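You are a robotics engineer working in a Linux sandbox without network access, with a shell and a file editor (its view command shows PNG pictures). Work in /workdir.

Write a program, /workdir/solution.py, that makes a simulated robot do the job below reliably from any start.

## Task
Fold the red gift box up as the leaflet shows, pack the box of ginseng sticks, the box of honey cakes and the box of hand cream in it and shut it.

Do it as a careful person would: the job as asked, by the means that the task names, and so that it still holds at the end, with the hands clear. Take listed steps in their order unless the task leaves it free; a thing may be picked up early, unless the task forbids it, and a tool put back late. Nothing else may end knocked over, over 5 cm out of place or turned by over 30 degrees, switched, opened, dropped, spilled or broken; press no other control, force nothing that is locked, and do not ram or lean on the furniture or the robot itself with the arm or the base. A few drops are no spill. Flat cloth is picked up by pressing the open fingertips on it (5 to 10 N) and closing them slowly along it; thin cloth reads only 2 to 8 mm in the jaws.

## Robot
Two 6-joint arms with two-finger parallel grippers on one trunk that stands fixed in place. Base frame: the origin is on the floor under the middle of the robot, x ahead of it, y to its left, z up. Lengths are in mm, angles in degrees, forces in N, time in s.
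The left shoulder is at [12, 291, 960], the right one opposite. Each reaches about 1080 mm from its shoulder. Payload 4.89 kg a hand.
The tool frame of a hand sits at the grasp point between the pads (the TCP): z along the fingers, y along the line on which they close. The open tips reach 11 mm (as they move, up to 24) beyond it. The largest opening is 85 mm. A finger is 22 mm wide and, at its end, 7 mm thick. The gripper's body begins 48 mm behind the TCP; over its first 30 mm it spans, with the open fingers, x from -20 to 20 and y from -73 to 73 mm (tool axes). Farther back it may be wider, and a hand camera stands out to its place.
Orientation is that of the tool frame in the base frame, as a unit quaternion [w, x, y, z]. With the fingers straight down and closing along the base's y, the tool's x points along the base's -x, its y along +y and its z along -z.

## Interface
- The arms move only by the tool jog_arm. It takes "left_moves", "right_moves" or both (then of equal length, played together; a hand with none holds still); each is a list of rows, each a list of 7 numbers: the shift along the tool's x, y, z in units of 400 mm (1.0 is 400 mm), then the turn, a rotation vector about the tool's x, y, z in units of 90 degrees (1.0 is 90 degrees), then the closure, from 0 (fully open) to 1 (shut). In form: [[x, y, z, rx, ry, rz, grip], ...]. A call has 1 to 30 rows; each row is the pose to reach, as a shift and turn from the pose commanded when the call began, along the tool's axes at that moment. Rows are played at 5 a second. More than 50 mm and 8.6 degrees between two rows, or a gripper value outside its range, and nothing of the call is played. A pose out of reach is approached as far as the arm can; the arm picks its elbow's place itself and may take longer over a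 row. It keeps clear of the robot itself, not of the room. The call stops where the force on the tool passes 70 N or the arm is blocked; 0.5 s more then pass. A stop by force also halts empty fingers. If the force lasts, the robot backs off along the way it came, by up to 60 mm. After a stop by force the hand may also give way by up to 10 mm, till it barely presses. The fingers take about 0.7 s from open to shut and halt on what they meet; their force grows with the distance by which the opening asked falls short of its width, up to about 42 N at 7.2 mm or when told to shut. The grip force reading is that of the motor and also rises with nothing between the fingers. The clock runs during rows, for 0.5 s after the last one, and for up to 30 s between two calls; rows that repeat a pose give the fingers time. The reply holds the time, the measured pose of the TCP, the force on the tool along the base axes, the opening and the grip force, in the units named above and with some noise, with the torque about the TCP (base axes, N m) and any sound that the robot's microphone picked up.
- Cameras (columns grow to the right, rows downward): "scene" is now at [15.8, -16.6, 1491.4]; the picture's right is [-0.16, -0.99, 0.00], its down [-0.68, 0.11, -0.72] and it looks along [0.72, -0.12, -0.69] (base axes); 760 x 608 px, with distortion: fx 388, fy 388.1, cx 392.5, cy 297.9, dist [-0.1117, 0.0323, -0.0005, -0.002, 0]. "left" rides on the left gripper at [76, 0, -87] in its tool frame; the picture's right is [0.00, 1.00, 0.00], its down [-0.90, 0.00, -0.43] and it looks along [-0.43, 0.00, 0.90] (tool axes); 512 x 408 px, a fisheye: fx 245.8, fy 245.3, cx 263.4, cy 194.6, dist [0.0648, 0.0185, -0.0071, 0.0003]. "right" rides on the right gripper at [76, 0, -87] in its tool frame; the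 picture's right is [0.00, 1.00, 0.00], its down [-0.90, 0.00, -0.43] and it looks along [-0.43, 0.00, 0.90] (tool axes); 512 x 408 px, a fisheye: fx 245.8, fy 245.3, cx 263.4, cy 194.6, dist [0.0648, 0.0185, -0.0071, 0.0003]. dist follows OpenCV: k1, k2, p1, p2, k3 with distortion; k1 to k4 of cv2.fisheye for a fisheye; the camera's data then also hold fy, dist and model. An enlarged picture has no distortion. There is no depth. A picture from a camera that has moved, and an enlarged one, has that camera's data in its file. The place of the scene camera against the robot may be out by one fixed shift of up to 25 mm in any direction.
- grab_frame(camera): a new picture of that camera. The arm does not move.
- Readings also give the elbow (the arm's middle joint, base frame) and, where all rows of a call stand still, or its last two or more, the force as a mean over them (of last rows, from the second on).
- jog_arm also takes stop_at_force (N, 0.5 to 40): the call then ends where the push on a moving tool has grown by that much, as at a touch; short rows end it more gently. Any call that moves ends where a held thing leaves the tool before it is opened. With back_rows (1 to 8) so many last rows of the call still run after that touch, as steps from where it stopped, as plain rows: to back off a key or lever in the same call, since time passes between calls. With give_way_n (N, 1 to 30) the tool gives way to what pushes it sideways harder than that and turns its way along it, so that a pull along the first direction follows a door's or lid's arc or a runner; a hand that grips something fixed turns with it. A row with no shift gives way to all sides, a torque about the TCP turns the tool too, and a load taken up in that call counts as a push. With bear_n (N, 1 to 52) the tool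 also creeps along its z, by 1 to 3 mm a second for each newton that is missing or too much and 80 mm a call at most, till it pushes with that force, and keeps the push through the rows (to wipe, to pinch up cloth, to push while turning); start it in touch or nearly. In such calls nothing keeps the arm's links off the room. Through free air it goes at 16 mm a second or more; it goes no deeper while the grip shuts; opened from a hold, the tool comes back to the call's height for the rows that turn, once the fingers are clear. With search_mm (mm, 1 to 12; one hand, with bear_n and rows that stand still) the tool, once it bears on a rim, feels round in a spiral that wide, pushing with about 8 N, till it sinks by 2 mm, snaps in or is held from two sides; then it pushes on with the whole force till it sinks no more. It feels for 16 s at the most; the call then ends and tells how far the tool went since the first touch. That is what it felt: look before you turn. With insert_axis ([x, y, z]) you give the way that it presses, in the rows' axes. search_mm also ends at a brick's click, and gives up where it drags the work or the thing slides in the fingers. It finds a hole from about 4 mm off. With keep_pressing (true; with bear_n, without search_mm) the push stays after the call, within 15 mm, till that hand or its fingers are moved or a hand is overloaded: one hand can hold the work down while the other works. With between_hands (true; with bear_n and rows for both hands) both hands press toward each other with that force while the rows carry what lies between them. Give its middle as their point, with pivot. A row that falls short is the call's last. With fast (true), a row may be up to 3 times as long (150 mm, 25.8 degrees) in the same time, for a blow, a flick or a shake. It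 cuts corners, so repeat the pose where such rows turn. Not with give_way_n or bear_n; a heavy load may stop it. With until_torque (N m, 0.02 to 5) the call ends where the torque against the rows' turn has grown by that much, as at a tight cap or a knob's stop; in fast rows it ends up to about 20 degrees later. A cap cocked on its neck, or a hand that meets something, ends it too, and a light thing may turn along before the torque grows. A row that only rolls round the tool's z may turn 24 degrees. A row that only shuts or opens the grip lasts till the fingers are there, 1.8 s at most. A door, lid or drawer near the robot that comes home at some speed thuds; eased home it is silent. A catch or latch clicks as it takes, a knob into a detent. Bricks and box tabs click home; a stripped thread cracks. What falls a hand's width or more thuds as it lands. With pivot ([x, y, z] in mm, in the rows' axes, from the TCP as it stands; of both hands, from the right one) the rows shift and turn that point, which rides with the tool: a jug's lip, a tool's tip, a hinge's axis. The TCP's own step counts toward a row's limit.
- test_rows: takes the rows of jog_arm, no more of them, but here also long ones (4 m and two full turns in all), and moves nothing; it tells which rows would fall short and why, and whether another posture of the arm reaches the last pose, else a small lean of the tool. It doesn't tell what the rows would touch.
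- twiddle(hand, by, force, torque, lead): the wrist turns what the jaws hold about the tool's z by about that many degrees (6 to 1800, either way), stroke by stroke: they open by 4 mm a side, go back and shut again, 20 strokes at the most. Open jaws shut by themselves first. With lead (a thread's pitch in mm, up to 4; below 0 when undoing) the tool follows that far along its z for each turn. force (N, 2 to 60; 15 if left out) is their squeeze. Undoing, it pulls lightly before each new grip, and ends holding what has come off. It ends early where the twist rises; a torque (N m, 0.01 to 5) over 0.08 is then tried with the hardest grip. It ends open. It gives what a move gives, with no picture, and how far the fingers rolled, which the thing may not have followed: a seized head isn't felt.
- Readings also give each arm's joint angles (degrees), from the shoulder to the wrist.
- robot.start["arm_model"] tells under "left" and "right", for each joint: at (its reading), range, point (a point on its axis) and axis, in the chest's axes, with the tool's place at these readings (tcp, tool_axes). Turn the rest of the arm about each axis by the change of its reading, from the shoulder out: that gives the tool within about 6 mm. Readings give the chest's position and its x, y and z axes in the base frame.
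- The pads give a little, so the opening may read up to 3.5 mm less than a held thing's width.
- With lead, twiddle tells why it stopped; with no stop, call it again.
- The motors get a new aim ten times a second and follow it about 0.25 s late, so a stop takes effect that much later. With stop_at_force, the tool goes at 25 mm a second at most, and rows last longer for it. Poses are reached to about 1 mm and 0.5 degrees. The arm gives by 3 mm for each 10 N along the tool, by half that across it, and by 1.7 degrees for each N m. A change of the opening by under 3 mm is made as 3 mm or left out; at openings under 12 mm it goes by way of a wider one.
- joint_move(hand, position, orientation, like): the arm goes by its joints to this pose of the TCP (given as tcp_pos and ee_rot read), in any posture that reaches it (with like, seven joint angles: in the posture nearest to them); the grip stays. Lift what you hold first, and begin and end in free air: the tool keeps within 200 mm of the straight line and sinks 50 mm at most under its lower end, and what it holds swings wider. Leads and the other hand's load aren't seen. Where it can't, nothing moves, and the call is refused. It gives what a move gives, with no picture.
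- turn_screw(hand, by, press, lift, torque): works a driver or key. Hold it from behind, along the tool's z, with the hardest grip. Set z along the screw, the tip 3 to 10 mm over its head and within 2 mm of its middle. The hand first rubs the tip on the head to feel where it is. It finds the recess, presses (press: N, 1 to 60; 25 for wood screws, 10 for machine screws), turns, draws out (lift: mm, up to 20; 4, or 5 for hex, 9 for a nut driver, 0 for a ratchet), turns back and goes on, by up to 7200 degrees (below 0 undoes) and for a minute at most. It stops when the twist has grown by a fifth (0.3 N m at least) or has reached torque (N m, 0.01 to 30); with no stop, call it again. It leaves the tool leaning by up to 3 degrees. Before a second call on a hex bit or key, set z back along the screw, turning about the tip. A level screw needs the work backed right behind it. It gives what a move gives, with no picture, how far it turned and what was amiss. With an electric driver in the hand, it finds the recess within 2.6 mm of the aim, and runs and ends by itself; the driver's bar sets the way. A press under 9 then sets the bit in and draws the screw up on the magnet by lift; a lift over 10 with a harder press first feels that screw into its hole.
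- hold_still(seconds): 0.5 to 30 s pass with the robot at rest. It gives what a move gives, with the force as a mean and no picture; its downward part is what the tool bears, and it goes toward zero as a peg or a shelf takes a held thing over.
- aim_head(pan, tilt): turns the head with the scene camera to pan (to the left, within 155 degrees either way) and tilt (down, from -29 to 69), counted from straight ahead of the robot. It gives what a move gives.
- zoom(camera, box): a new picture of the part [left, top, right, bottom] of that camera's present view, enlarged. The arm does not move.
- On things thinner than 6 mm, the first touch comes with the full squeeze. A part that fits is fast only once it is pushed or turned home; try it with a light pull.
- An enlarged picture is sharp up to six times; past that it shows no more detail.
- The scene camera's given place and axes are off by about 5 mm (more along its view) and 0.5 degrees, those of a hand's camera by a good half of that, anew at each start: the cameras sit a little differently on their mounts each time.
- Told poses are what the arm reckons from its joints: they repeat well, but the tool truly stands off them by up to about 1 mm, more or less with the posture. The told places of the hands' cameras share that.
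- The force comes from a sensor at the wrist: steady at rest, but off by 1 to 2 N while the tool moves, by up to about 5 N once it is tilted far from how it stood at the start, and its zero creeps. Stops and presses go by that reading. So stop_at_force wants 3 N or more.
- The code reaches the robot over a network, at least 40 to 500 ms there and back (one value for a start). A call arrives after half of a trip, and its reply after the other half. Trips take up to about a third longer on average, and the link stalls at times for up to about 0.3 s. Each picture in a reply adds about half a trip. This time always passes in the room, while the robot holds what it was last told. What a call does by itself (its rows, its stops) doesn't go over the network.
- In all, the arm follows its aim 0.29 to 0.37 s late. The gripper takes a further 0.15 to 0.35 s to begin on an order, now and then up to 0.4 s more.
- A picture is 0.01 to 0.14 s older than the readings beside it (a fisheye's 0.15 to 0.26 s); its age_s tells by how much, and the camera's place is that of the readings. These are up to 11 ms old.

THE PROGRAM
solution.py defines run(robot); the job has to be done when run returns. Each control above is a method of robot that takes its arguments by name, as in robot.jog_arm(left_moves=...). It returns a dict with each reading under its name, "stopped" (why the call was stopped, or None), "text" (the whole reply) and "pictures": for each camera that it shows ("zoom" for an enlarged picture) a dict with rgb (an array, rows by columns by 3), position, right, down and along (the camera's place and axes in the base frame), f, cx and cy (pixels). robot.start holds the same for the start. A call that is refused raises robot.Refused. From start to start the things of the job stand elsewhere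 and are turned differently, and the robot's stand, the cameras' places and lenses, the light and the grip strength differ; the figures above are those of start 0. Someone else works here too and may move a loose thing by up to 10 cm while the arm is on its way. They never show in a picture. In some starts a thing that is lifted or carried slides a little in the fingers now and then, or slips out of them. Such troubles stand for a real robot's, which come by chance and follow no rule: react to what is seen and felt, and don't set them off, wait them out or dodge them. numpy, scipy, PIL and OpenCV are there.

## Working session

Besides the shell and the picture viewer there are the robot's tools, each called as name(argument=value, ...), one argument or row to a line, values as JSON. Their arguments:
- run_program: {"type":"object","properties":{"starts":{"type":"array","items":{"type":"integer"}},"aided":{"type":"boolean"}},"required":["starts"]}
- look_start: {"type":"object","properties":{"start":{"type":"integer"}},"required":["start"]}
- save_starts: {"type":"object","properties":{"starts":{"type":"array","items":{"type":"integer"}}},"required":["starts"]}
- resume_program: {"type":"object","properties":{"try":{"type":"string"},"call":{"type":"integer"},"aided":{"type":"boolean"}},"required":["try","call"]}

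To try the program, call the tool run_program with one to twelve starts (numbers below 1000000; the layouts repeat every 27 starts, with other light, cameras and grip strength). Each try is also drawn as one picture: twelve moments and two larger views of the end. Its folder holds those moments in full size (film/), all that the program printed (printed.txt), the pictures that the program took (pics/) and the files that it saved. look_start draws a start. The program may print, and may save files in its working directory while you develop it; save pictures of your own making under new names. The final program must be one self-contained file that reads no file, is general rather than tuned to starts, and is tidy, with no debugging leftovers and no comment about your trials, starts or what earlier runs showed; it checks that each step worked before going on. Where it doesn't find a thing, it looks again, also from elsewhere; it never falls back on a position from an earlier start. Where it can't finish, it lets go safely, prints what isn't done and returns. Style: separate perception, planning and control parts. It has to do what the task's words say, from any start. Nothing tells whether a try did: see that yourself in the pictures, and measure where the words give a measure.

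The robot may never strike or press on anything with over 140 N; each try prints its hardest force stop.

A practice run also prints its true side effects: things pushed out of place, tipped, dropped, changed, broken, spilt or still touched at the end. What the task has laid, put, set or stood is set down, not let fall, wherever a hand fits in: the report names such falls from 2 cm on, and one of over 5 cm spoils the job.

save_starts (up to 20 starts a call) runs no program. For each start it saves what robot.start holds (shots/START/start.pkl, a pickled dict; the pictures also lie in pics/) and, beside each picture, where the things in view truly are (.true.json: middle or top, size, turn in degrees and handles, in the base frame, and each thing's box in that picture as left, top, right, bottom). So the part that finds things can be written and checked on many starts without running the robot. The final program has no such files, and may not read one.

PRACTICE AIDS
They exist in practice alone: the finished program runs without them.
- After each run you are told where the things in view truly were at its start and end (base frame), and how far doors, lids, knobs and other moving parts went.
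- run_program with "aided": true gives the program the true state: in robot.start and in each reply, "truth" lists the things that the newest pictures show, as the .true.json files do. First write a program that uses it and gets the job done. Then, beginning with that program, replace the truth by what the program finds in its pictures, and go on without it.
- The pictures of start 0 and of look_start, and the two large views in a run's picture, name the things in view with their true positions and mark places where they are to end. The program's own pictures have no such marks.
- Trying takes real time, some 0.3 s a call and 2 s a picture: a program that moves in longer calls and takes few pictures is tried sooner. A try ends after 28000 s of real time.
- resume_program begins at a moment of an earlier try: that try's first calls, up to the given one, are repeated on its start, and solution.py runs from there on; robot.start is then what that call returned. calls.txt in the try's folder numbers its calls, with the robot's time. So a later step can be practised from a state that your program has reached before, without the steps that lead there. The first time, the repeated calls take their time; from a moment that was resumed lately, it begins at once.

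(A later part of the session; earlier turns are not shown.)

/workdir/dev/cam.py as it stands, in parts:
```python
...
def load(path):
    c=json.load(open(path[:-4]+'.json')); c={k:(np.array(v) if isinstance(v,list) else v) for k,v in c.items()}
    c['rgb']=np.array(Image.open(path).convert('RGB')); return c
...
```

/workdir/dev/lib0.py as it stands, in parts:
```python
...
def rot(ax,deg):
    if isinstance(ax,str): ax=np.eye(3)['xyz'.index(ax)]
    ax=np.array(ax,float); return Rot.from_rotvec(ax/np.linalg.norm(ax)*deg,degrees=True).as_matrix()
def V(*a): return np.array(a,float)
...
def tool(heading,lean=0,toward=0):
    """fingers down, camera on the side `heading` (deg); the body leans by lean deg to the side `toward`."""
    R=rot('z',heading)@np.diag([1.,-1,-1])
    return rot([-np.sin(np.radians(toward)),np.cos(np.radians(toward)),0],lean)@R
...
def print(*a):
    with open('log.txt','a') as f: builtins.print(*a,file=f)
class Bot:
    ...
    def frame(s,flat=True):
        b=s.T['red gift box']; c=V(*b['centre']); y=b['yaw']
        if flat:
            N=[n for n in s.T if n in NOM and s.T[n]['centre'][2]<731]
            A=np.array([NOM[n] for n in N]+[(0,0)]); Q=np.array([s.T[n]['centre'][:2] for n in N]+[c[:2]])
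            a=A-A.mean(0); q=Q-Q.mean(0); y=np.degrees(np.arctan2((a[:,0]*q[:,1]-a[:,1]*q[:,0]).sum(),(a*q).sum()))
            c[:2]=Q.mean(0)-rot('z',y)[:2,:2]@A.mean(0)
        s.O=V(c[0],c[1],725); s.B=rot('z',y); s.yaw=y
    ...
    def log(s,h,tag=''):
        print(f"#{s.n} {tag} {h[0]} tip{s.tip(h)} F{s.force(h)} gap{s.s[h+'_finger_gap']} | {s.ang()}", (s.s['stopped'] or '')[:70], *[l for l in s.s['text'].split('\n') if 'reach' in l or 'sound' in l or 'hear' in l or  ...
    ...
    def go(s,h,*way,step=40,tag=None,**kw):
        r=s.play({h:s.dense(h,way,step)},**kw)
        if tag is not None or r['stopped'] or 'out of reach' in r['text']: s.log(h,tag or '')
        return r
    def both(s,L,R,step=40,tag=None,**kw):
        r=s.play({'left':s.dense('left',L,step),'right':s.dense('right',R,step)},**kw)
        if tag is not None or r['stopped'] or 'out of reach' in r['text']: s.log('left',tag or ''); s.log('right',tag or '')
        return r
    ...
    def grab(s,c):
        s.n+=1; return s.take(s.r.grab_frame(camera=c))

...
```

View /workdir/tmp/s.jpg

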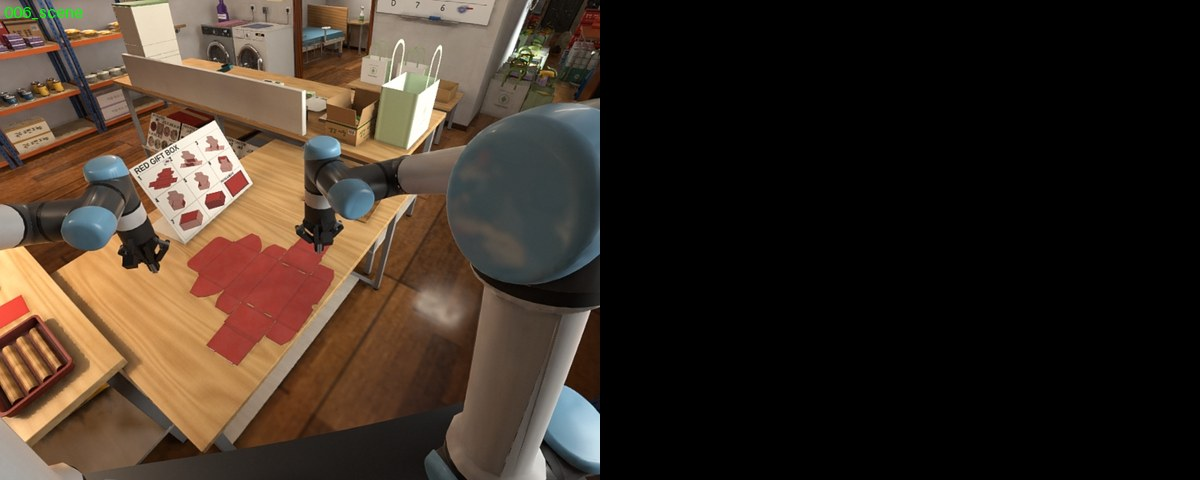

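```bash
cd /workdir; ls; ls dev tmp runs; cat dev/lib0.py
```

```text
dev
last.sh
mk.sh
pics
runs
sheet.py
shots
solution.py
start0
tmp
dev:
cam.py
chk.py
e1.py
e2.py
e3.py
e4.py
kin.py
lib0.py

runs:
003_start0
004_start0
005_start0
006_start0
007_start0
008_start0
009_start0
010_start0
011_start0

tmp:
a.jpg
b.jpg
c1.py
geo.py
m0.jpg
m1.jpg
m2.jpg
mont.py
r1.py
r2.py
s.jpg
import numpy as np, pickle
from scipy.spatial.transform import Rotation as Rot
np.set_printoptions(precision=1,suppress=True,linewidth=200)
def quat(q): return Rot.from_quat([q[1],q[2],q[3],q[0]]).as_matrix()
def rot(ax,deg):
    if isinstance(ax,str): ax=np.eye(3)['xyz'.index(ax)]
    ax=np.array(ax,float); return Rot.from_rotvec(ax/np.linalg.norm(ax)*deg,degrees=True).as_matrix()
def V(*a): return np.array(a,float)
def tipext(gap):
    dy=37-(85.4-gap)/2
    return 11+np.sqrt(57.5**2-dy**2)-44
def tool(heading,lean=0,toward=0):
    """fingers down, camera on the side `heading` (deg); the body leans by lean deg to the side `toward`."""
    R=rot('z',heading)@np.diag([1.,-1,-1])
    return rot([-np.sin(np.radians(toward)),np.cos(np.radians(toward)),0],lean)@R
NOM={'back wall':(0,96.5),'front wall':(0,-96.5),'left back ear':(-121.4,95),'left front ear':(-121.4,-95),'right back ear':(121.4,95),'right front ear':(121.4,-95),
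 'left inner wall':(-217.1,0),'right inner wall':(217.1,0),'left lid wing':(-115,191.1),'right lid wing':(115,191.1),'left outer wall':(-136.2,0),'right outer wall':(136.2,0),
 'left wall top':(-176.9,0),'right wall top':(176.9,0),'lid':(0,191.5),'tuck flap':(0,282.6)}
SHORT={'back wall':'B','front wall':'F','left back ear':'lbe','left front ear':'lfe','right back ear':'rbe','right front ear':'rfe','left inner wall':'li','right inner wall':'ri','left lid wing':'lw','right lid wing':'rw','left outer wall':'lo','right outer wall':'ro','left wall top':'lt','right wall top':'rt','lid':'L','tuck flap':'T'}
import builtins
def print(*a):
    with open('log.txt','a') as f: builtins.print(*a,file=f)
class Bot:
    def __init__(s,robot):
        s.r=robot; s.s=robot.start; s.cmd={}; s.g={}; s.T={}; s.n=0; s.dirty=set()
        s.O=V(0,0,0); s.B=np.eye(3)
        s.take(robot.start)
        for h in ('left','right'):
            s.sync(h); s.g[h]=float(np.clip(1-s.s[h+'_finger_gap']/85,0,1))
            if s.g[h]>.97: s.g[h]=1.
    def take(s,r):
        if 'left_tcp_pos' in r: s.s=r
        s.T={t['name'].replace('red gift box ',''):t for t in r.get('truth',[])}
        return r
    def sync(s,h): s.cmd[h]=(np.array(s.s[h+'_tcp_pos']),quat(s.s[h+'_ee_rot']))
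    def frame(s,flat=True):
        b=s.T['red gift box']; c=V(*b['centre']); y=b['yaw']
        if flat:
            N=[n for n in s.T if n in NOM and s.T[n]['centre'][2]<731]
            A=np.array([NOM[n] for n in N]+[(0,0)]); Q=np.array([s.T[n]['centre'][:2] for n in N]+[c[:2]])
            a=A-A.mean(0); q=Q-Q.mean(0); y=np.degrees(np.arctan2((a[:,0]*q[:,1]-a[:,1]*q[:,0]).sum(),(a*q).sum()))
            c[:2]=Q.mean(0)-rot('z',y)[:2,:2]@A.mean(0)
        s.O=V(c[0],c[1],725); s.B=rot('z',y); s.yaw=y
    def ext(s,h): return tipext(85*(1-s.g[h]))
    def tip(s,h,cmd=False):
        p,R=s.cmd[h] if cmd else (np.array(s.s[h+'_tcp_pos']),quat(s.s[h+'_ee_rot']))
        return s.B.T@(p+R[:,2]*s.ext(h)-s.O)
    def ori(s,h): return s.B.T@s.cmd[h][1]
    def force(s,h): return s.B.T@np.array(s.s[h+'_contact_force'])
    def ang(s):
        b=s.T.get('red gift box')
        o=' '.join(f"{SHORT[n]}={t['now']:.0f}" for n,t in sorted(s.T.items()) if n in SHORT and abs(t['now'])>0.5)
        if b: o+=f" box{s.B.T@(V(*b['centre'])-s.O)} y{b['yaw']-s.yaw:.0f} t{b['tilt']}"
        return o
    def log(s,h,tag=''):
        print(f"#{s.n} {tag} {h[0]} tip{s.tip(h)} F{s.force(h)} gap{s.s[h+'_finger_gap']} | {s.ang()}", (s.s['stopped'] or '')[:70], *[l for l in s.s['text'].split('\n') if 'reach' in l or 'sound' in l or 'hear' in l or 'click' in l])
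    def dense(s,h,way,step,turn=8):
        p,R=s.cmd[h]; g=s.g[h]; out=[]
        for w in way:
            R1=s.B@w[1] if w[1] is not None else R
            g1=w[2] if len(w)>2 else g
            p1=s.O+s.B@V(*w[0])-R1[:,2]*tipext(85*(1-g1))
            rv=Rot.from_matrix(R.T@R1).as_rotvec()
            n=int(max(np.linalg.norm(p1-p)/step,np.degrees(np.linalg.norm(rv))/turn))+1
            for k in range(1,n+1): out.append((p+(p1-p)*k/n,R@Rot.from_rotvec(rv*k/n).as_matrix(),g+(g1-g)*k/n))
            p,R,g=p1,R1,g1
        return out
    def play(s,P,**kw):
        n=max(len(v) for v in P.values())
        P={h:v+[v[-1]]*(n-len(v)) for h,v in P.items()}
        for i in range(0,n,30):
            a={}
            for h,v in P.items():
                p0,R0=s.cmd[h]
                a[h+'_moves']=[[float(x) for x in list(R0.T@(p-p0)/400)+list(Rot.from_matrix(R0.T@R).as_rotvec(degrees=True)/90)+[g]] for p,R,g in v[i:i+30]]
            r=s.take(s.r.jog_arm(**a,**kw)); s.n+=1
            for h,v in P.items():
                p,R,g=v[i:i+30][-1]; s.cmd[h]=(p,R); s.g[h]=g
                if r['stopped'] or 'bear_n' in kw or 'give_way_n' in kw or 'out of reach' in r['text']: s.sync(h); s.dirty.add(h)
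                elif h in s.dirty and np.linalg.norm(r[h+'_contact_force'])<4: s.sync(h); s.dirty.discard(h)
            if r['stopped']: break
        return r
    def go(s,h,*way,step=40,tag=None,**kw):
        r=s.play({h:s.dense(h,way,step)},**kw)
        if tag is not None or r['stopped'] or 'out of reach' in r['text']: s.log(h,tag or '')
        return r
    def both(s,L,R,step=40,tag=None,**kw):
        r=s.play({'left':s.dense('left',L,step),'right':s.dense('right',R,step)},**kw)
        if tag is not None or r['stopped'] or 'out of reach' in r['text']: s.log('left',tag or ''); s.log('right',tag or '')
        return r
    def still(s,t=.5):
        s.n+=1; return s.take(s.r.hold_still(seconds=t))
    def shot(s,at=(0,0,30),size=170):
        if not hasattr(s,'cam'):
            s.cam=s.r.start['pictures'].get('scene') or s.r.grab_frame(camera='scene')['pictures']['scene']
        c=s.cam; d=s.O+s.B@V(*at)-c['position']; z=d@c['along']
        u=c['cx']+c['f']*(d@c['right'])/z; v=c['cy']+c['f']*(d@c['down'])/z
        s.n+=1; return s.take(s.r.zoom(camera='scene',box=[int(u-size*.625),int(v-size/2),int(u+size*.625),int(v+size/2)]))
    def grab(s,c):
        s.n+=1; return s.take(s.r.grab_frame(camera=c))

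def G(gap): return 1-gap/85
def padpose(pt,R,gap,out):
    """the tip edge of the pad that lies towards `out` is at pt"""
    s=np.sign(R[:,1]@out); return (V(*pt)-R[:,1]*s*gap/2,R,G(gap))
def hold(b,h,xy,R,gap,force=28,top=3,via=120):
    low=abs(R[2,0])*11+abs(R[2,1])*(gap/2+7)
    b.go(h,((*xy,via),R,G(gap)),((*xy,top+low+6),R))
    b.go(h,((*xy,top+low-.5-force/3.6),R),step=3,tag='hold')
def letgo(b,h,z=120):
    t=b.tip(h,True); b.go(h,((t[0],t[1],t[2]+14),None),step=5); b.go(h,((t[0],t[1],z),None))
def slide(b):
    b.frame(); y0=b.yaw; c0=b.O[:2].copy(); b.O=V(0,0,725); b.B=np.eye(3); b.yaw=0
    def P(s,c,y,z): return ((*(c+rot('z',y)[:2,0]*s*135),z),tool(y-90 if s<0 else y-90),1)
    b.both([P(-1,c0,y0,120),P(-1,c0,y0,9)],[P(1,c0,y0,120),P(1,c0,y0,9)])
    b.both([P(-1,c0,y0,.5)],[P(1,c0,y0,.5)],step=3,tag='down')
    c1=V(560,0); c2=V(585,60); n=int(max(np.linalg.norm(c1-c0)/20,1))+1; m=int(abs(y0+90)/6)+1
    path=[(c0+(c1-c0)*k/n,y0) for k in range(1,n+1)]+[(c1,y0+(-90-y0)*k/m) for k in range(1,m+1)]+[(c1+(c2-c1)*k/4,-90) for k in range(1,5)]
    b.both([P(-1,c,y,.5) for c,y in path],[P(1,c,y,.5) for c,y in path],tag='slid')
    b.both([P(-1,c2,-90,12),P(-1.6,c2,-90,150)],[P(1,c2,-90,12),P(1.6,c2,-90,150)])
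    b.grab('scene'); b.frame(); print('frame',b.O,b.yaw)
def wingpose(a,c,d,gap=40):
    n=V(.346,.938,0); e=V(.938,-.346,0); H=V(0,59,1.5)
    R0=tool(-20.25,7,69.75); Ra=rot('x',a); a1=min(a,90)
    R=rot('x',a1)@rot(e,-a1)@R0
    edge=H+Ra@(V(122,230.1,0)-H)
    if a<83: pt=edge+R[:,2]*d+V(0,0,.2)-c*V(*(rot('x',a1)@rot(e,-a1)@n)[:2],0)
    else: pt=edge-Ra@n*d
    return padpose(pt,R,gap,V(0,1,0))
def backwall(b,top=155):
    hold(b,'left',(5,5),tool(-90,15,-90),70)
    b.frame()
    w=wingpose(0,-8,0); b.go('right',(w[0]+V(0,0,100),w[1],w[2]),(w[0]+V(0,0,6),w[1],w[2]))
    b.go('right',w,wingpose(0,5,0),step=3,tag='push')
    for a in (10,20,30,40): b.go('right',*[wingpose(k,5,0) for k in range(a-8,a+1,2)],tag=f'a{a}')
    b.go('right',*[wingpose(k,max(0,5-(k-40)/4),min(15,(k-40)*.5)) for k in range(43,89,3)],tag='a88')
    b.shot((0,30,90),200)
    b.go('right',*[wingpose(k,0,15) for k in range(85,39,-5)],tag='a40')
    letgo(b,'left'); hold(b,'left',(-205,0),tool(180,10,180),70)
    for a in (90,120,140,top): b.go('right',*[wingpose(k,0,15) for k in range(a-(48 if a==90 else 28 if a==120 else 12),a+1,4)],tag=f'a{a}')
    b.shot((0,30,90),200)
    for a in (110,90,75): b.go('right',*[wingpose(k,0,15) for k in range(a+(40 if a==110 else 12),a-1,-4)],tag=f'a{a}')
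    w=wingpose(75,0,15); b.go('right',(w[0]+V(30,0,40),w[1],w[2]),(w[0]+V(130,0,80),w[1],w[2]),tag='off')
    letgo(b,'left')
    b.shot((0,30,90),200)
```

```bash
cd /workdir; cat dev/chk.py; cat dev/kin.py; cat dev/cam.py; cat tmp/c1.py; cat mk.sh last.sh sheet.py
```

```text
import numpy as np, cv2
from scipy.spatial.transform import Rotation as Rot
def _seg(a,b,xs,r=6,n=7):
    P=[];a=np.array(a,float);b=np.array(b,float)
    for t in np.linspace(0,1,n):
        for x in xs:
            for k in range(4): P.append((x,*(a+(b-a)*t+r*np.array([np.cos(k*np.pi/2),np.sin(k*np.pi/2)]))))
    return P
def gripper(gap):
    dy=37-(85.4-gap)/2; dz=np.sqrt(57.5**2-dy**2); fi=np.array([13.2+dy,60.9+dz]); fo=fi+(18,-6.5); tip=fi[1]+44.5
    th=np.radians(45.8*(1-gap/85)); cj=np.array([30.6+31.5*np.cos(th)+6.1*np.sin(th),54.9+31.5*np.sin(th)-6.1*np.cos(th)])
    G={}
    G['pad']=[(x,gap/2+y,tip-z) for x in(-11,0,11) for y in(0,7) for z in np.linspace(0,37,9)]
    G['fol']=[(x,gap/2+y,tip-z) for x in(-7,7) for y,z in((10,7),(13,11),(14,20),(18,30),(24,40))]+_seg(fi,fo,(-13.5,13.5),5,3)
    G['link']=_seg(fo,cj,(-13.5,13.5))+_seg((13.2,60.9),fi,(-19.5,19.5),5)+_seg((30.6,54.9),cj,(-13,13))
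    G={k:np.vstack([np.array(v),np.array(v)*(1,-1,1)]) for k,v in G.items()}
    A=np.linspace(0,2*np.pi,24,endpoint=False)
    G['body']=np.array([(r*np.cos(a),r*np.sin(a),z) for z,r in((55,37),(40,38),(20,38),(0,38),(-20,40),(-45,40),(-70,44),(-100,44),(-130,44),(-155,44)) for a in A]+[(x,y,z) for x in(-22,0,22) for y in(-22,0,22) for z in(75,)]+[(x,y,65) for x in(-30,30) for y in(-25,0,25)])
    G['cam']=np.array([(76+x,y,138.4-87+z) for x in(-20,0,20) for y in(-15,0,15) for z in(-30,-12,6)]+[(x,0,20) for x in(45,55)])
    return {k:v-(0,0,138.4) for k,v in G.items()}
def _T(ax,p,deg):
    R=Rot.from_rotvec(np.array(ax,float)*deg,degrees=True).as_matrix(); M=np.eye(4); M[:3,:3]=R; M[:3,3]=np.array(p)-R@p; return M
def panels(A):
    g=lambda k:A.get(k,0); P={}
    rect=lambda x0,x1,y0,y1:[(x0,y0),(x1,y0),(x1,y1),(x0,y1)]
    F=_T((-1,0,0),(0,-59,1.5),g('F')); B=_T((1,0,0),(0,59,1.5),g('B')); L=B@_T((1,0,0),(0,134,1.5),g('L'))
    P['base']=(np.eye(4),rect(-98,98,-59,59)); P['F']=(F,rect(-96,96,-134.5,-59)); P['B']=(B,rect(-96,96,59,134)); P['L']=(L,rect(-87,87,134,249))
    P['T']=(L@_T((1,0,0),(0,248.4,1.5),g('T')),[(-81,249),(81,249),(81,303),(76,312),(66,317),(-66,317),(-76,312),(-81,303)])
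    for n,s in(('l',-1),('r',1)):
        ear=[(95,62),(146,62.5),(149,66),(149,117),(125,130.5),(95,132)]; ax=(0,-s,0); m=lambda Q,t=1:[(s*x,t*y) for x,y in Q]
        P[n+'be']=(B@_T(ax,(s*95,0,1.5),g(n+'be')),m(ear)); P[n+'fe']=(F@_T(ax,(s*95,0,1.5),g(n+'fe')),m(ear,-1))
        P[n+'w']=(L@_T(ax,(s*87,0,1.5),g(n+'w')),m([(87,138),(98,139),(120,149),(140,168),(152,187),(152,219),(87,243)]))
        O=_T(ax,(s*98.3,0,1.5),g(n+'o')); S=O@_T(ax,(s*173.3,0,1.5),g(n+'t')); I=S@_T(ax,(s*180.1,0,1.5),g(n+'i'))
        P[n+'o']=(O,m(rect(98.3,174,-60.5,60.5))); P[n+'t']=(S,m(rect(173.3,180.1,-57,57))); P[n+'i']=(I,m([(180.1,-57),(255,-53),(255,53),(180.1,57)]))
    return P
def pdist(pts,M,poly):
    q=(pts-M[:3,3])@M[:3,:3]; a=np.array(poly,float); e=np.roll(a,-1,0)-a
    d=q[:,None,:2]-a; t=np.clip((d*e).sum(2)/(e*e).sum(1),0,1); de=np.linalg.norm(d-t[...,None]*e,axis=2).min(1)
    cr=e[:,0]*d[...,1]-e[:,1]*d[...,0]; inside=(cr>=0).all(1)|(cr<=0).all(1); de[inside]=0
    return np.hypot(de,np.maximum(abs(q[:,2]-1.5)-1.5,0))
def clear(p,R,gap,A,skip=()):
    """TCP pose in box frame -> sorted list of (distance, part, panel)"""
    out=[]; P=panels(A)
    for k,v in gripper(gap).items():
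        w=v@R.T+p; out.append((round(float(w[:,2].min()),1),k,'table'))
        for n,(M,poly) in P.items():
            if (k,n) in skip or n in skip: continue
            out.append((round(float(pdist(w,M,poly).min()),1),k,n))
    return sorted(o for o in out if o[1:] not in skip)
def pair(p,R,g,p2,R2,g2):
    from scipy.spatial import cKDTree
    a=np.vstack(list(gripper(g).values()))@R.T+p; b=np.vstack(list(gripper(g2).values()))@R2.T+p2
    return round(float(cKDTree(a).query(b)[0].min()),1)
import numpy as np, pickle
from scipy.spatial.transform import Rotation as Rot
class Kin:
    def __init__(s,m,chest=(0,0,960)):
        i=[0,1,3,4,5,6]
        s.at=np.array(m['at'])[i]; s.rng=np.array(m['range'])[i]; s.pt=np.array(m['point'])[i]+chest; s.ax=np.array(m['axis'])[i]
        s.ax/=np.linalg.norm(s.ax,axis=1)[:,None]; s.tcp=np.array(m['tcp'])+chest; s.R=np.array(m['tool_axes']).T
    def fk(s,q):
        R=np.eye(3); t=np.zeros(3); P=[]; A=[]
        Rs=Rot.from_rotvec(s.ax*np.radians(q-s.at)[:,None]).as_matrix()
        for k in range(6):
            P.append(R@s.pt[k]+t); A.append(R@s.ax[k])
            t=R@(s.pt[k]-Rs[k]@s.pt[k])+t; R=R@Rs[k]
        return R@s.tcp+t,R@s.R,np.array(P),np.array(A)
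    def ik(s,p,R,q,it=30):
        q=q.copy()
        for _ in range(it):
            p0,R0,P,A=s.fk(q); e=np.r_[p-p0,300*Rot.from_matrix(R@R0.T).as_rotvec()]
            if np.linalg.norm(e)<.3: break
            J=np.vstack([np.cross(A,p0-P).T,300*A.T]); d=np.degrees(J.T@np.linalg.solve(J@J.T+25*np.eye(6),e))
            q=np.clip(q+d*min(1,15/abs(d).max()),s.rng[:,0],s.rng[:,1])
        return q,np.linalg.norm(e)
import numpy as np, cv2, json
from PIL import Image
def load(path):
    c=json.load(open(path[:-4]+'.json')); c={k:(np.array(v) if isinstance(v,list) else v) for k,v in c.items()}
    c['rgb']=np.array(Image.open(path).convert('RGB')); return c
def project(c,P):
    d=np.asarray(P,float)-c['position']; z=d@c['along']; x=d@c['right']; y=d@c['down']
    m=c.get('model'); k=c.get('dist')
    if m=='fisheye':
        r=np.hypot(x,y); t=np.arctan2(r,z); s=t*(1+k[0]*t**2+k[1]*t**4+k[2]*t**6+k[3]*t**8)/np.maximum(r,1e-9); x,y=x*s,y*s
    else:
        x,y=x/z,y/z
        if k is not None and len(k):
            r2=x*x+y*y; s=1+k[0]*r2+k[1]*r2**2+k[4]*r2**3
            x,y=x*s+2*k[2]*x*y+k[3]*(r2+2*x*x),y*s+k[2]*(r2+2*y*y)+2*k[3]*x*y
    return np.stack([c['cx']+c['f']*x,c['cy']+c.get('fy',c['f'])*y],-1)
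def rectify(c,O,ex,ey,xs,ys):
    X,Y=np.meshgrid(xs,ys); uv=project(c,np.array(O)+X[...,None]*np.array(ex)+Y[...,None]*np.array(ey)).astype(np.float32)
    return cv2.remap(c['rgb'],uv[...,0],uv[...,1],cv2.INTER_CUBIC)
import sys; sys.path.insert(0,'dev')
from lib0 import *
from builtins import print
from chk import *; from kin import *
st=pickle.load(open('shots/0/start.pkl','rb')); K={h:Kin(st['arm_model'][h]) for h in('left','right')}
B=rot('z',-90); O=V(585,60,725); Q={h:K[h].at for h in K}
def tcp(w): g=85*(1-w[2]); return V(*w[0])-w[1][:,2]*tipext(g),w[1],g
def show(h,w,A,skip=(),other=None,tag=''):
    p,R,g=tcp(w); q,e=K[h].ik(O+B@p,B@R,Q[h],80); Q[h]=q
    print(tag,clear(p,R,g,A,skip)[:3],q.round(),round(e),other and pair(p,R,g,*tcp(other)))
if __name__=='__main__':
    H=((35,5,3),tool(-90,15,-90),G(70)); show('left',H,{'B':90},[('pad','base'),('pad','table')])
    for a,c,d in((0,5,0),(20,5,0),(40,5,0),(60,0,10),(88,0,15),(120,0,15),(155,0,15)): show('right',wingpose(a,c,d),{'B':a},[('pad','rw')],H,a)
#!/bin/bash
cd /workdir; cat "$@" > solution.py
#!/bin/bash
ls -d /workdir/runs/*/ | sort | tail -${1:-1} | head -1
#!/usr/bin/env python3
import sys,glob,os
from PIL import Image,ImageDraw
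# sheet.py [run-prefix|-] cols width [numbers...]
runs=sorted(glob.glob('/workdir/runs/*/'))
r=runs[-1] if len(sys.argv)<2 or sys.argv[1]=='-' else [x for x in runs if os.path.basename(x[:-1]).startswith(sys.argv[1])][-1]
cols=int(sys.argv[2]) if len(sys.argv)>2 else 2; w=int(sys.argv[3]) if len(sys.argv)>3 else 600
fs=[f for f in sorted(glob.glob(r+'pics/*.png')) if not os.path.basename(f).startswith('000')]
if len(sys.argv)>4:
    a=sys.argv[4:]
    if a[0][0]=='-': fs=fs[int(a[0]):]
    elif a[0] in('zoom','left','right','scene'): fs=[f for f in fs if a[0] in os.path.basename(f)]; fs=fs[int(a[1]):(int(a[2]) if len(a)>2 else None)] if len(a)>1 else fs
    else: fs=[f for f in fs if int(os.path.basename(f).split('_')[0]) in map(int,a)]
h=int(w*.8); M=Image.new('RGB',(cols*w,((len(fs)-1)//cols+1)*h))
for i,f in enumerate(fs):
    im=Image.open(f).convert('RGB').resize((w,h),Image.LANCZOS); ImageDraw.Draw(im).text((4,2),os.path.basename(f)[:-4],fill=(0,255,0),font_size=16); M.paste(im,(i%cols*w,i//cols*h))
M.save('/workdir/tmp/s.jpg',quality=88); print(r,len(fs))
```

View /workdir/start0/pics/000_scene.png

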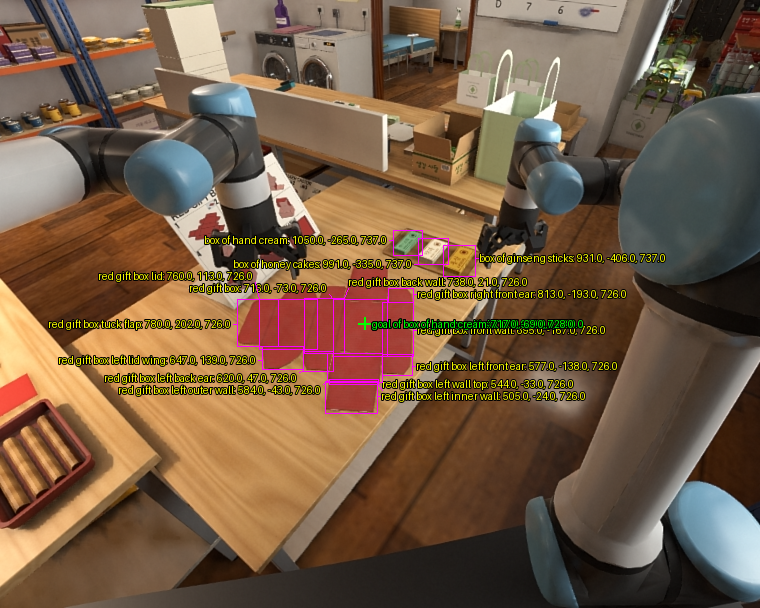

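```bash
cd /workdir; ls runs/011_start0 runs/011_start0/film; cat runs/011_start0/log.txt; cat runs/011_start0/calls.txt | cut -c1-200; ls pics | head; nproc; free -g
```

```text
runs/011_start0:
calls.txt
film
film.png
log.txt
pics
printed.txt
solution.py

runs/011_start0/film:
00_0s.png
01_0s.png
02_11s.png
03_11s.png
04_11s.png
05_13s.png
06_13s.png
07_21s.png
08_21s.png
09_21s.png
10_26s.png
11_26s.png
#2 down l tip[585.1 -42.8   2.6] F[-0.6  0.5  5. ] gap0.0 |  box[716. -73.   1.] y-13 t0 
#2 down r tip[ 847.8 -102.9    2.8] F[-1.4 -0.2  3.4] gap0.0 |  box[716. -73.   1.] y-13 t0 
#3 slid l tip[584.8 194.8   1.1] F[ 0.  -0.9  0.3] gap0.0 |  box[593. -33.   1.] y-40 t0 
#3 slid r tip[584.4 -75.7   2.9] F[-4.3 -4.7 15.6] gap0.0 |  box[593. -33.   1.] y-40 t0 
frame [593.3 -33.1 725. ] -40.517590986345006
#6  l tip[  1.9   8.  120.2] F[ 0.3 -0.  -0.3] gap70.4 |  box[-0.3 -0.1  2. ] y1 t0  left hand out of reach, approached as far as the arm can: row 8 (row 8: the arm would meet the other arm; short by 5.0 mm and 1.0 degrees)
#8 hold l tip[ 3.3  6.5 59.8] F[-4.5  3.8  4.8] gap70.4 |  box[-0.3 -0.1  2. ] y1 t0  left hand out of reach, approached as far as the arm can: row 1 (row 1: the arm would meet the other arm; short by 32.0 mm and 2.0 degrees)
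#9  r tip[  74.7 -100.   150.3] F[ 4.6 -4.3 -4.6] gap1.2 |  box[-0.4 -0.1  2. ] y1 t0  right hand out of reach, approached as far as the arm can: row 1 (row 1: the arm would meet the other arm; short by 22.0 mm and 8.0 degrees)
1 3.5 s jog_arm
2 5.0 s jog_arm
3 11.1 s jog_arm
4 13.2 s jog_arm
5 13.5 s grab_frame
6 16.1 s jog_arm
7 21.5 s jog_arm
8 22.7 s jog_arm
9 24.6 s jog_arm
10 25.9 s jog_arm
2
               total        used        free      shared  buff/cache   available
Mem:               3           0           3           0           0           3
Swap:              0           0           0
```

```bash
cd /workdir; cat > tmp/c2.py <<'E'
import sys; sys.path.insert(0,'dev')
from lib0 import *
from builtins import print
from kin import *
import json,glob
L=[]
for n in range(27):
    st=pickle.load(open(f'shots/{n}/start.pkl','rb'))
    T={t['name']:t for t in json.load(open(f'shots/{n}/pics/000_scene.true.json'))} if 0 else None
    j=json.load(open(glob.glob(f'shots/{n}/pics/*scene.true.json')[0]))
    j=j if isinstance(j,list) else j['things']
    T={t['name']:t for t in j}; b=T['red gift box']; c=V(*b['centre'][:2]); y=b['yaw']
    o=[]
    for sy in(1,-1):
        r=c+rot('z',y)[:2,:2]@V(157,72*sy); l=c-rot('z',y)[:2,:2]@V(157,72*sy)
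        o+=[round(np.linalg.norm(r-(60,-420))),round(np.linalg.norm(l-(60,420))),round(l.sum()),round(r.sum())]
    print(n,c,y,o,st['left_tcp_pos'],st['right_tcp_pos'])
E
python3 tmp/c2.py
```

```text
0 [716. -73.] -13.0 [909, 718, 439, 847, 829, 648, 612, 674] [552.6, 92.9, 1058.2] [633.9, -396.2, 964.1]
1 [ 694. -106.] -43.0 [839, 666, 478, 698, 717, 676, 682, 494] [652.3, 126.6, 1007.8] [565.7, -451.9, 1064.0]
2 [ 718. -179.] -15.0 [871, 795, 340, 738, 802, 717, 516, 562] [641.1, 83.3, 1009.6] [544.2, -452.6, 1057.9]
3 [ 642. -115.] -50.0 [773, 628, 445, 609, 643, 651, 648, 406] [557.9, 55.1, 1042.7] [541.7, -378.3, 1027.5]
4 [ 730. -154.] -49.0 [850, 718, 490, 662, 726, 743, 693, 459] [554.7, 82.2, 1053.7] [535.2, -413.1, 974.6]
5 [ 680. -145.] -20.0 [843, 732, 349, 721, 759, 666, 533, 537] [597.4, 47.0, 1008.1] [577.4, -418.7, 1023.2]
6 [ 663. -153.] -33.0 [811, 698, 364, 656, 706, 666, 563, 457] [629.6, 45.4, 992.0] [531.0, -412.9, 1057.4]
7 [ 693. -179.] -47.0 [812, 713, 420, 608, 692, 724, 624, 404] [640.6, -1.9, 987.0] [533.6, -458.8, 1057.6]
8 [ 764. -132.] -16.0 [929, 786, 435, 829, 853, 722, 613, 651] [595.2, 136.5, 1038.0] [505.2, -344.1, 1063.4]
9 [746. -85.] -25.0 [921, 719, 489, 833, 823, 685, 681, 641] [644.0, 56.7, 971.7] [500.5, -385.6, 978.9]
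10 [681. -91.] -13.0 [870, 709, 386, 794, 790, 632, 559, 621] [554.8, 83.1, 1020.8] [542.7, -470.1, 1030.5]
11 [ 758. -101.] -20.0 [932, 750, 471, 843, 844, 700, 655, 659] [559.0, 39.8, 1021.6] [641.0, -418.6, 971.6]
12 [ 687. -126.] -29.0 [847, 701, 402, 720, 746, 664, 598, 524] [630.6, 38.7, 987.0] [512.3, -469.8, 959.2]
13 [ 645. -133.] -34.0 [799, 669, 370, 654, 689, 640, 570, 454] [607.1, 92.3, 978.7] [517.4, -471.1, 1022.6]
14 [ 732. -121.] -28.0 [892, 729, 449, 773, 793, 696, 643, 579] [558.1, 50.9, 1023.7] [539.7, -463.1, 1057.3]
15 [ 673. -152.] -63.0 [766, 666, 493, 549, 627, 726, 686, 356] [592.5, 115.5, 1062.2] [593.6, -548.4, 1044.7]
16 [728. -38.] -21.0 [928, 682, 507, 873, 830, 641, 693, 687] [550.8, 104.5, 970.6] [619.4, -499.1, 1016.9]
17 [ 703. -174.] -71.0 [772, 703, 535, 523, 630, 783, 718, 340] [559.4, 34.8, 1067.5] [502.7, -379.5, 1008.4]
18 [ 692. -157.] -58.0 [794, 686, 486, 584, 661, 732, 684, 386] [557.7, 57.1, 1042.4] [480.3, -405.7, 1056.1]
19 [ 688. -168.] -60.0 [784, 690, 479, 561, 649, 740, 676, 364] [653.9, 46.2, 978.4] [500.0, -350.3, 1031.6]
20 [ 773. -127.] -9.0 [943, 807, 433, 859, 879, 726, 598, 694] [556.9, 61.9, 1054.5] [637.8, -454.1, 1002.8]
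21 [ 706. -192.] -67.0 [782, 717, 503, 525, 643, 785, 692, 336] [560.2, 20.3, 1067.0] [543.1, -536.5, 1037.8]
22 [668. -80.] -45.0 [819, 626, 486, 690, 691, 644, 690, 486] [645.5, 32.6, 963.8] [478.3, -451.1, 1037.6]
23 [ 683. -105.] -19.0 [861, 705, 389, 767, 773, 642, 572, 584] [653.6, 147.0, 985.4] [507.4, -480.3, 1048.6]
24 [716. -84.] -20.0 [899, 709, 446, 818, 808, 656, 630, 634] [558.4, 48.2, 1056.6] [517.7, -320.9, 980.0]
25 [ 665. -160.] -52.0 [780, 674, 431, 579, 651, 699, 633, 377] [551.7, 101.2, 964.1] [573.7, -458.4, 1052.8]
26 [ 712. -175.] -56.0 [814, 714, 479, 595, 684, 755, 679, 395] [595.9, 107.5, 972.9] [481.2, -370.1, 1056.9]
```

```bash
cd /workdir; python3 - <<'E'
s=open('dev/lib0.py').read()
s=s.replace("""            if r['stopped']: break
        return r""","""            if r['stopped']: break
            if 'out of reach' in r['text']:
                for h in P: s.log(h,'SHORT')
                raise RuntimeError('short')
        return r""")
i=s.index('def slide(b)'); j=s.index('def wingpose')
s=s[:i]+'''PARK={'left':((-330,-40,200),tool(-90)),'right':((330,-40,200),tool(-90))}
def park(b,*H):
    if len(H)==2: b.both([PARK['left']],[PARK['right']])
    else: b.go(H[0],PARK[H[0]])
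def slide(b):
    b.frame(); y0=b.yaw; c0=b.O[:2].copy(); b.O=V(0,0,725); b.B=np.eye(3); b.yaw=0
    def P(s,c,y,z,k=1): return ((*(c+rot('z',y)[:2,:2]@V(156+k,-71.5-k)*s),z),tool(y-90),1)
    b.both([P(-1,c0,y0,120,12),P(-1,c0,y0,9,12)],[P(1,c0,y0,120,12),P(1,c0,y0,9,12)])
    b.both([P(-1,c0,y0,.3,12),P(-1,c0,y0,.3)],[P(1,c0,y0,.3,12),P(1,c0,y0,.3)],step=4,tag='down')
    c1=V(560,0); c2=V(585,60); n=int(max(np.linalg.norm(c1-c0)/15,1))+1; m=int(abs(y0+90)/5)+1
    path=[(c0+(c1-c0)*k/n,y0) for k in range(1,n+1)]+[(c1,y0+(-90-y0)*k/m) for k in range(1,m+1)]+[(c1+(c2-c1)*k/6,-90) for k in range(1,7)]
    b.both([P(-1,c,y,.3) for c,y in path],[P(1,c,y,.3) for c,y in path],tag='slid')
    b.both([P(-1,c2,-90,1,6),P(-1,c2,-90,60,6)],[P(1,c2,-90,1,6),P(1,c2,-90,60,6)])
    b.O=V(*c2,725); b.B=rot('z',-90); b.yaw=-90; park(b,'left','right')
    b.grab('scene'); b.frame(); print('frame',b.O,b.yaw)
'''+s[j:]
open('dev/lib0.py','w').write(s)
E
cat dev/e4.py; ./mk.sh dev/lib0.py dev/e4.py
```

```text
def run(robot):
    b=Bot(robot); slide(b); backwall(b)
```

run_program(
  starts=[0],
  aided=true,
)

```text
start 0: the program crashed; ended at 29 s after 10 calls; force stops 0; side effects: gift box is still touched; picture: runs/012_start0/film.png
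truly, at the start (base frame, mm): red gift box middle [716.0, -73.0, 726.0], turned -13.0 degrees; box of ginseng sticks middle [931.0, -406.0, 737.0], turned -40.0 degrees; red gift box inside top [717.0, -69.0, 728.0], turned -13.0 degrees; box of honey cakes middle [991.0, -335.0, 737.0], turned -40.0 degrees; box of hand cream middle [1050.0, -265.0, 737.0], turned -40.0 degrees; red gift box front wall middle [695.0, -167.0, 726.0], turned to 0.0 degrees (shut 90.0, open 0.0); red gift box left back ear middle [620.0, 47.0, 726.0], turned to 0.0 degrees (shut 90.0, open 0.0); red gift box left lid wing middle [647.0, 139.0, 726.0], turned to 0.0 degrees (shut 90.0, open 0.0); red gift box left front ear middle [577.0, -138.0, 726.0], turned to -0.0 degrees (shut 90.0, open 0.0); red gift box left wall top middle [544.0, -33.0, 726.0], turned to 0.0 degrees (shut 90.0, open 0.0); red gift box left inner wall middle [505.0, -24.0, 726.0], turned to 0.0 degrees (shut 90.0, open 0.0); red gift box left outer wall middle [584.0, -43.0, 726.0], turned to -0.0 degrees (shut 90.0, open 0.0); red gift box right front ear middle [813.0, -193.0, 726.0], turned to -0.0 degrees (shut 90.0, open 0.0); red gift box back wall middle [738.0, 21.0, 726.0], turned to -0.0 degrees (shut 90.0, open 0.0); red gift box lid middle [760.0, 113.0, 726.0], turned to -0.0 degrees (shut 90.0, open 0.0); red gift box tuck flap middle [780.0, 202.0, 726.0], turned to -0.0 degrees (shut 90.0, open 0.0)
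truly, at the end (base frame, mm): red gift box middle [596.0, -15.0, 726.0], turned -47.0 degrees; box of ginseng sticks middle [931.0, -406.0, 737.0], turned -40.0 degrees; red gift box inside top [599.0, -12.0, 728.0], turned -47.0 degrees; box of honey cakes middle [991.0, -335.0, 737.0], turned -40.0 degrees; box of hand cream middle [1050.0, -265.0, 737.0], turned -40.0 degrees; red gift box back wall middle [667.0, 51.0, 726.0], turned to 0.0 degrees (shut 90.0, open 0.0); red gift box front wall middle [525.0, -80.0, 726.0], turned to 0.0 degrees (shut 90.0, open 0.0); red gift box right lid wing middle [814.0, 31.0, 727.0], turned to 0.1 degrees (shut 90.0, open 0.0); red gift box right outer wall middle [688.0, -115.0, 726.0], turned to 0.0 degrees (shut 90.0, open 0.0); red gift box left outer wall middle [503.0, 85.0, 726.0], turned to 0.0 degrees (shut 90.0, open 0.0); red gift box right back ear middle [748.0, -39.0, 727.0], turned to 0.1 degrees (shut 90.0, open 0.0); red gift box right front ear middle [608.0, -169.0, 727.0], turned to 0.2 degrees (shut 90.0, open 0.0); red gift box left back ear middle [583.0, 139.0, 727.0], turned to 0.2 degrees (shut 90.0, open 0.0); red gift box left front ear middle [443.0, 10.0, 727.0], turned to 0.1 degrees (shut 90.0, open 0.0); red gift box right wall top middle [716.0, -145.0, 727.0], turned to 0.1 degrees (shut 90.0, open 0.0); red gift box lid middle [736.0, 115.0, 727.0], turned to -0.0 degrees (shut 90.0, open 0.0)
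truly, parts that move: red gift box front wall turns from 90 (shut) to 0 (open) degrees: 0 at the start, 0 to 0 on the way, 0 at the end; red gift box left back ear turns from 90 (shut) to 0 (open) degrees: 0 at the start, 0 to 0.2 on the way, 0.2 at the end; red gift box left lid wing turns from 90 (shut) to 0 (open) degrees: 0 at the start, 0 to 0 on the way, -0 at the end; red gift box left front ear turns from 90 (shut) to 0 (open) degrees: -0 at the start, -0 to 0.1 on the way, 0.1 at the end; red gift box left wall top turns from 90 (shut) to 0 (open) degrees: 0 at the start, 0 to 0.1 on the way, 0.1 at the end; red gift box left inner wall turns from 90 (shut) to 0 (open) degrees: 0 at the start, 0 to 0.1 on the way, 0.1 at the end; red gift box left outer wall turns from 90 (shut) to 0 (open) degrees: -0 at the start, -0 to -0 on the way, 0 at the end; red gift box right front ear turns from 90 (shut) to 0 (open) degrees: -0 at the start, -0 to 0.2 on the way, 0.2 at the end
Traceback (most recent call last):
  File "solution.py", line 155, in run
    b=Bot(robot); slide(b); backwall(b)
                            ~~~~~~~~^^^
  File "solution.py", line 141, in backwall
    w=wingpose(0,-8,0); b.go('right',(w[0]+V(0,0,100),w[1],w[2]),(w[0]+V(0,0,6),w[1],w[2]))
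                        ~~~~^^^^^^^^^^^^^^^^^^^^^^^^^^^^^^^^^^^^^^^^^^^^^^^^^^^^^^^^^^^^^^^
  File "solution.py", line 87, in go
    r=s.play({h:s.dense(h,way,step)},**kw)
  File "solution.py", line 84, in play
    raise RuntimeError('short')
RuntimeError: short
```

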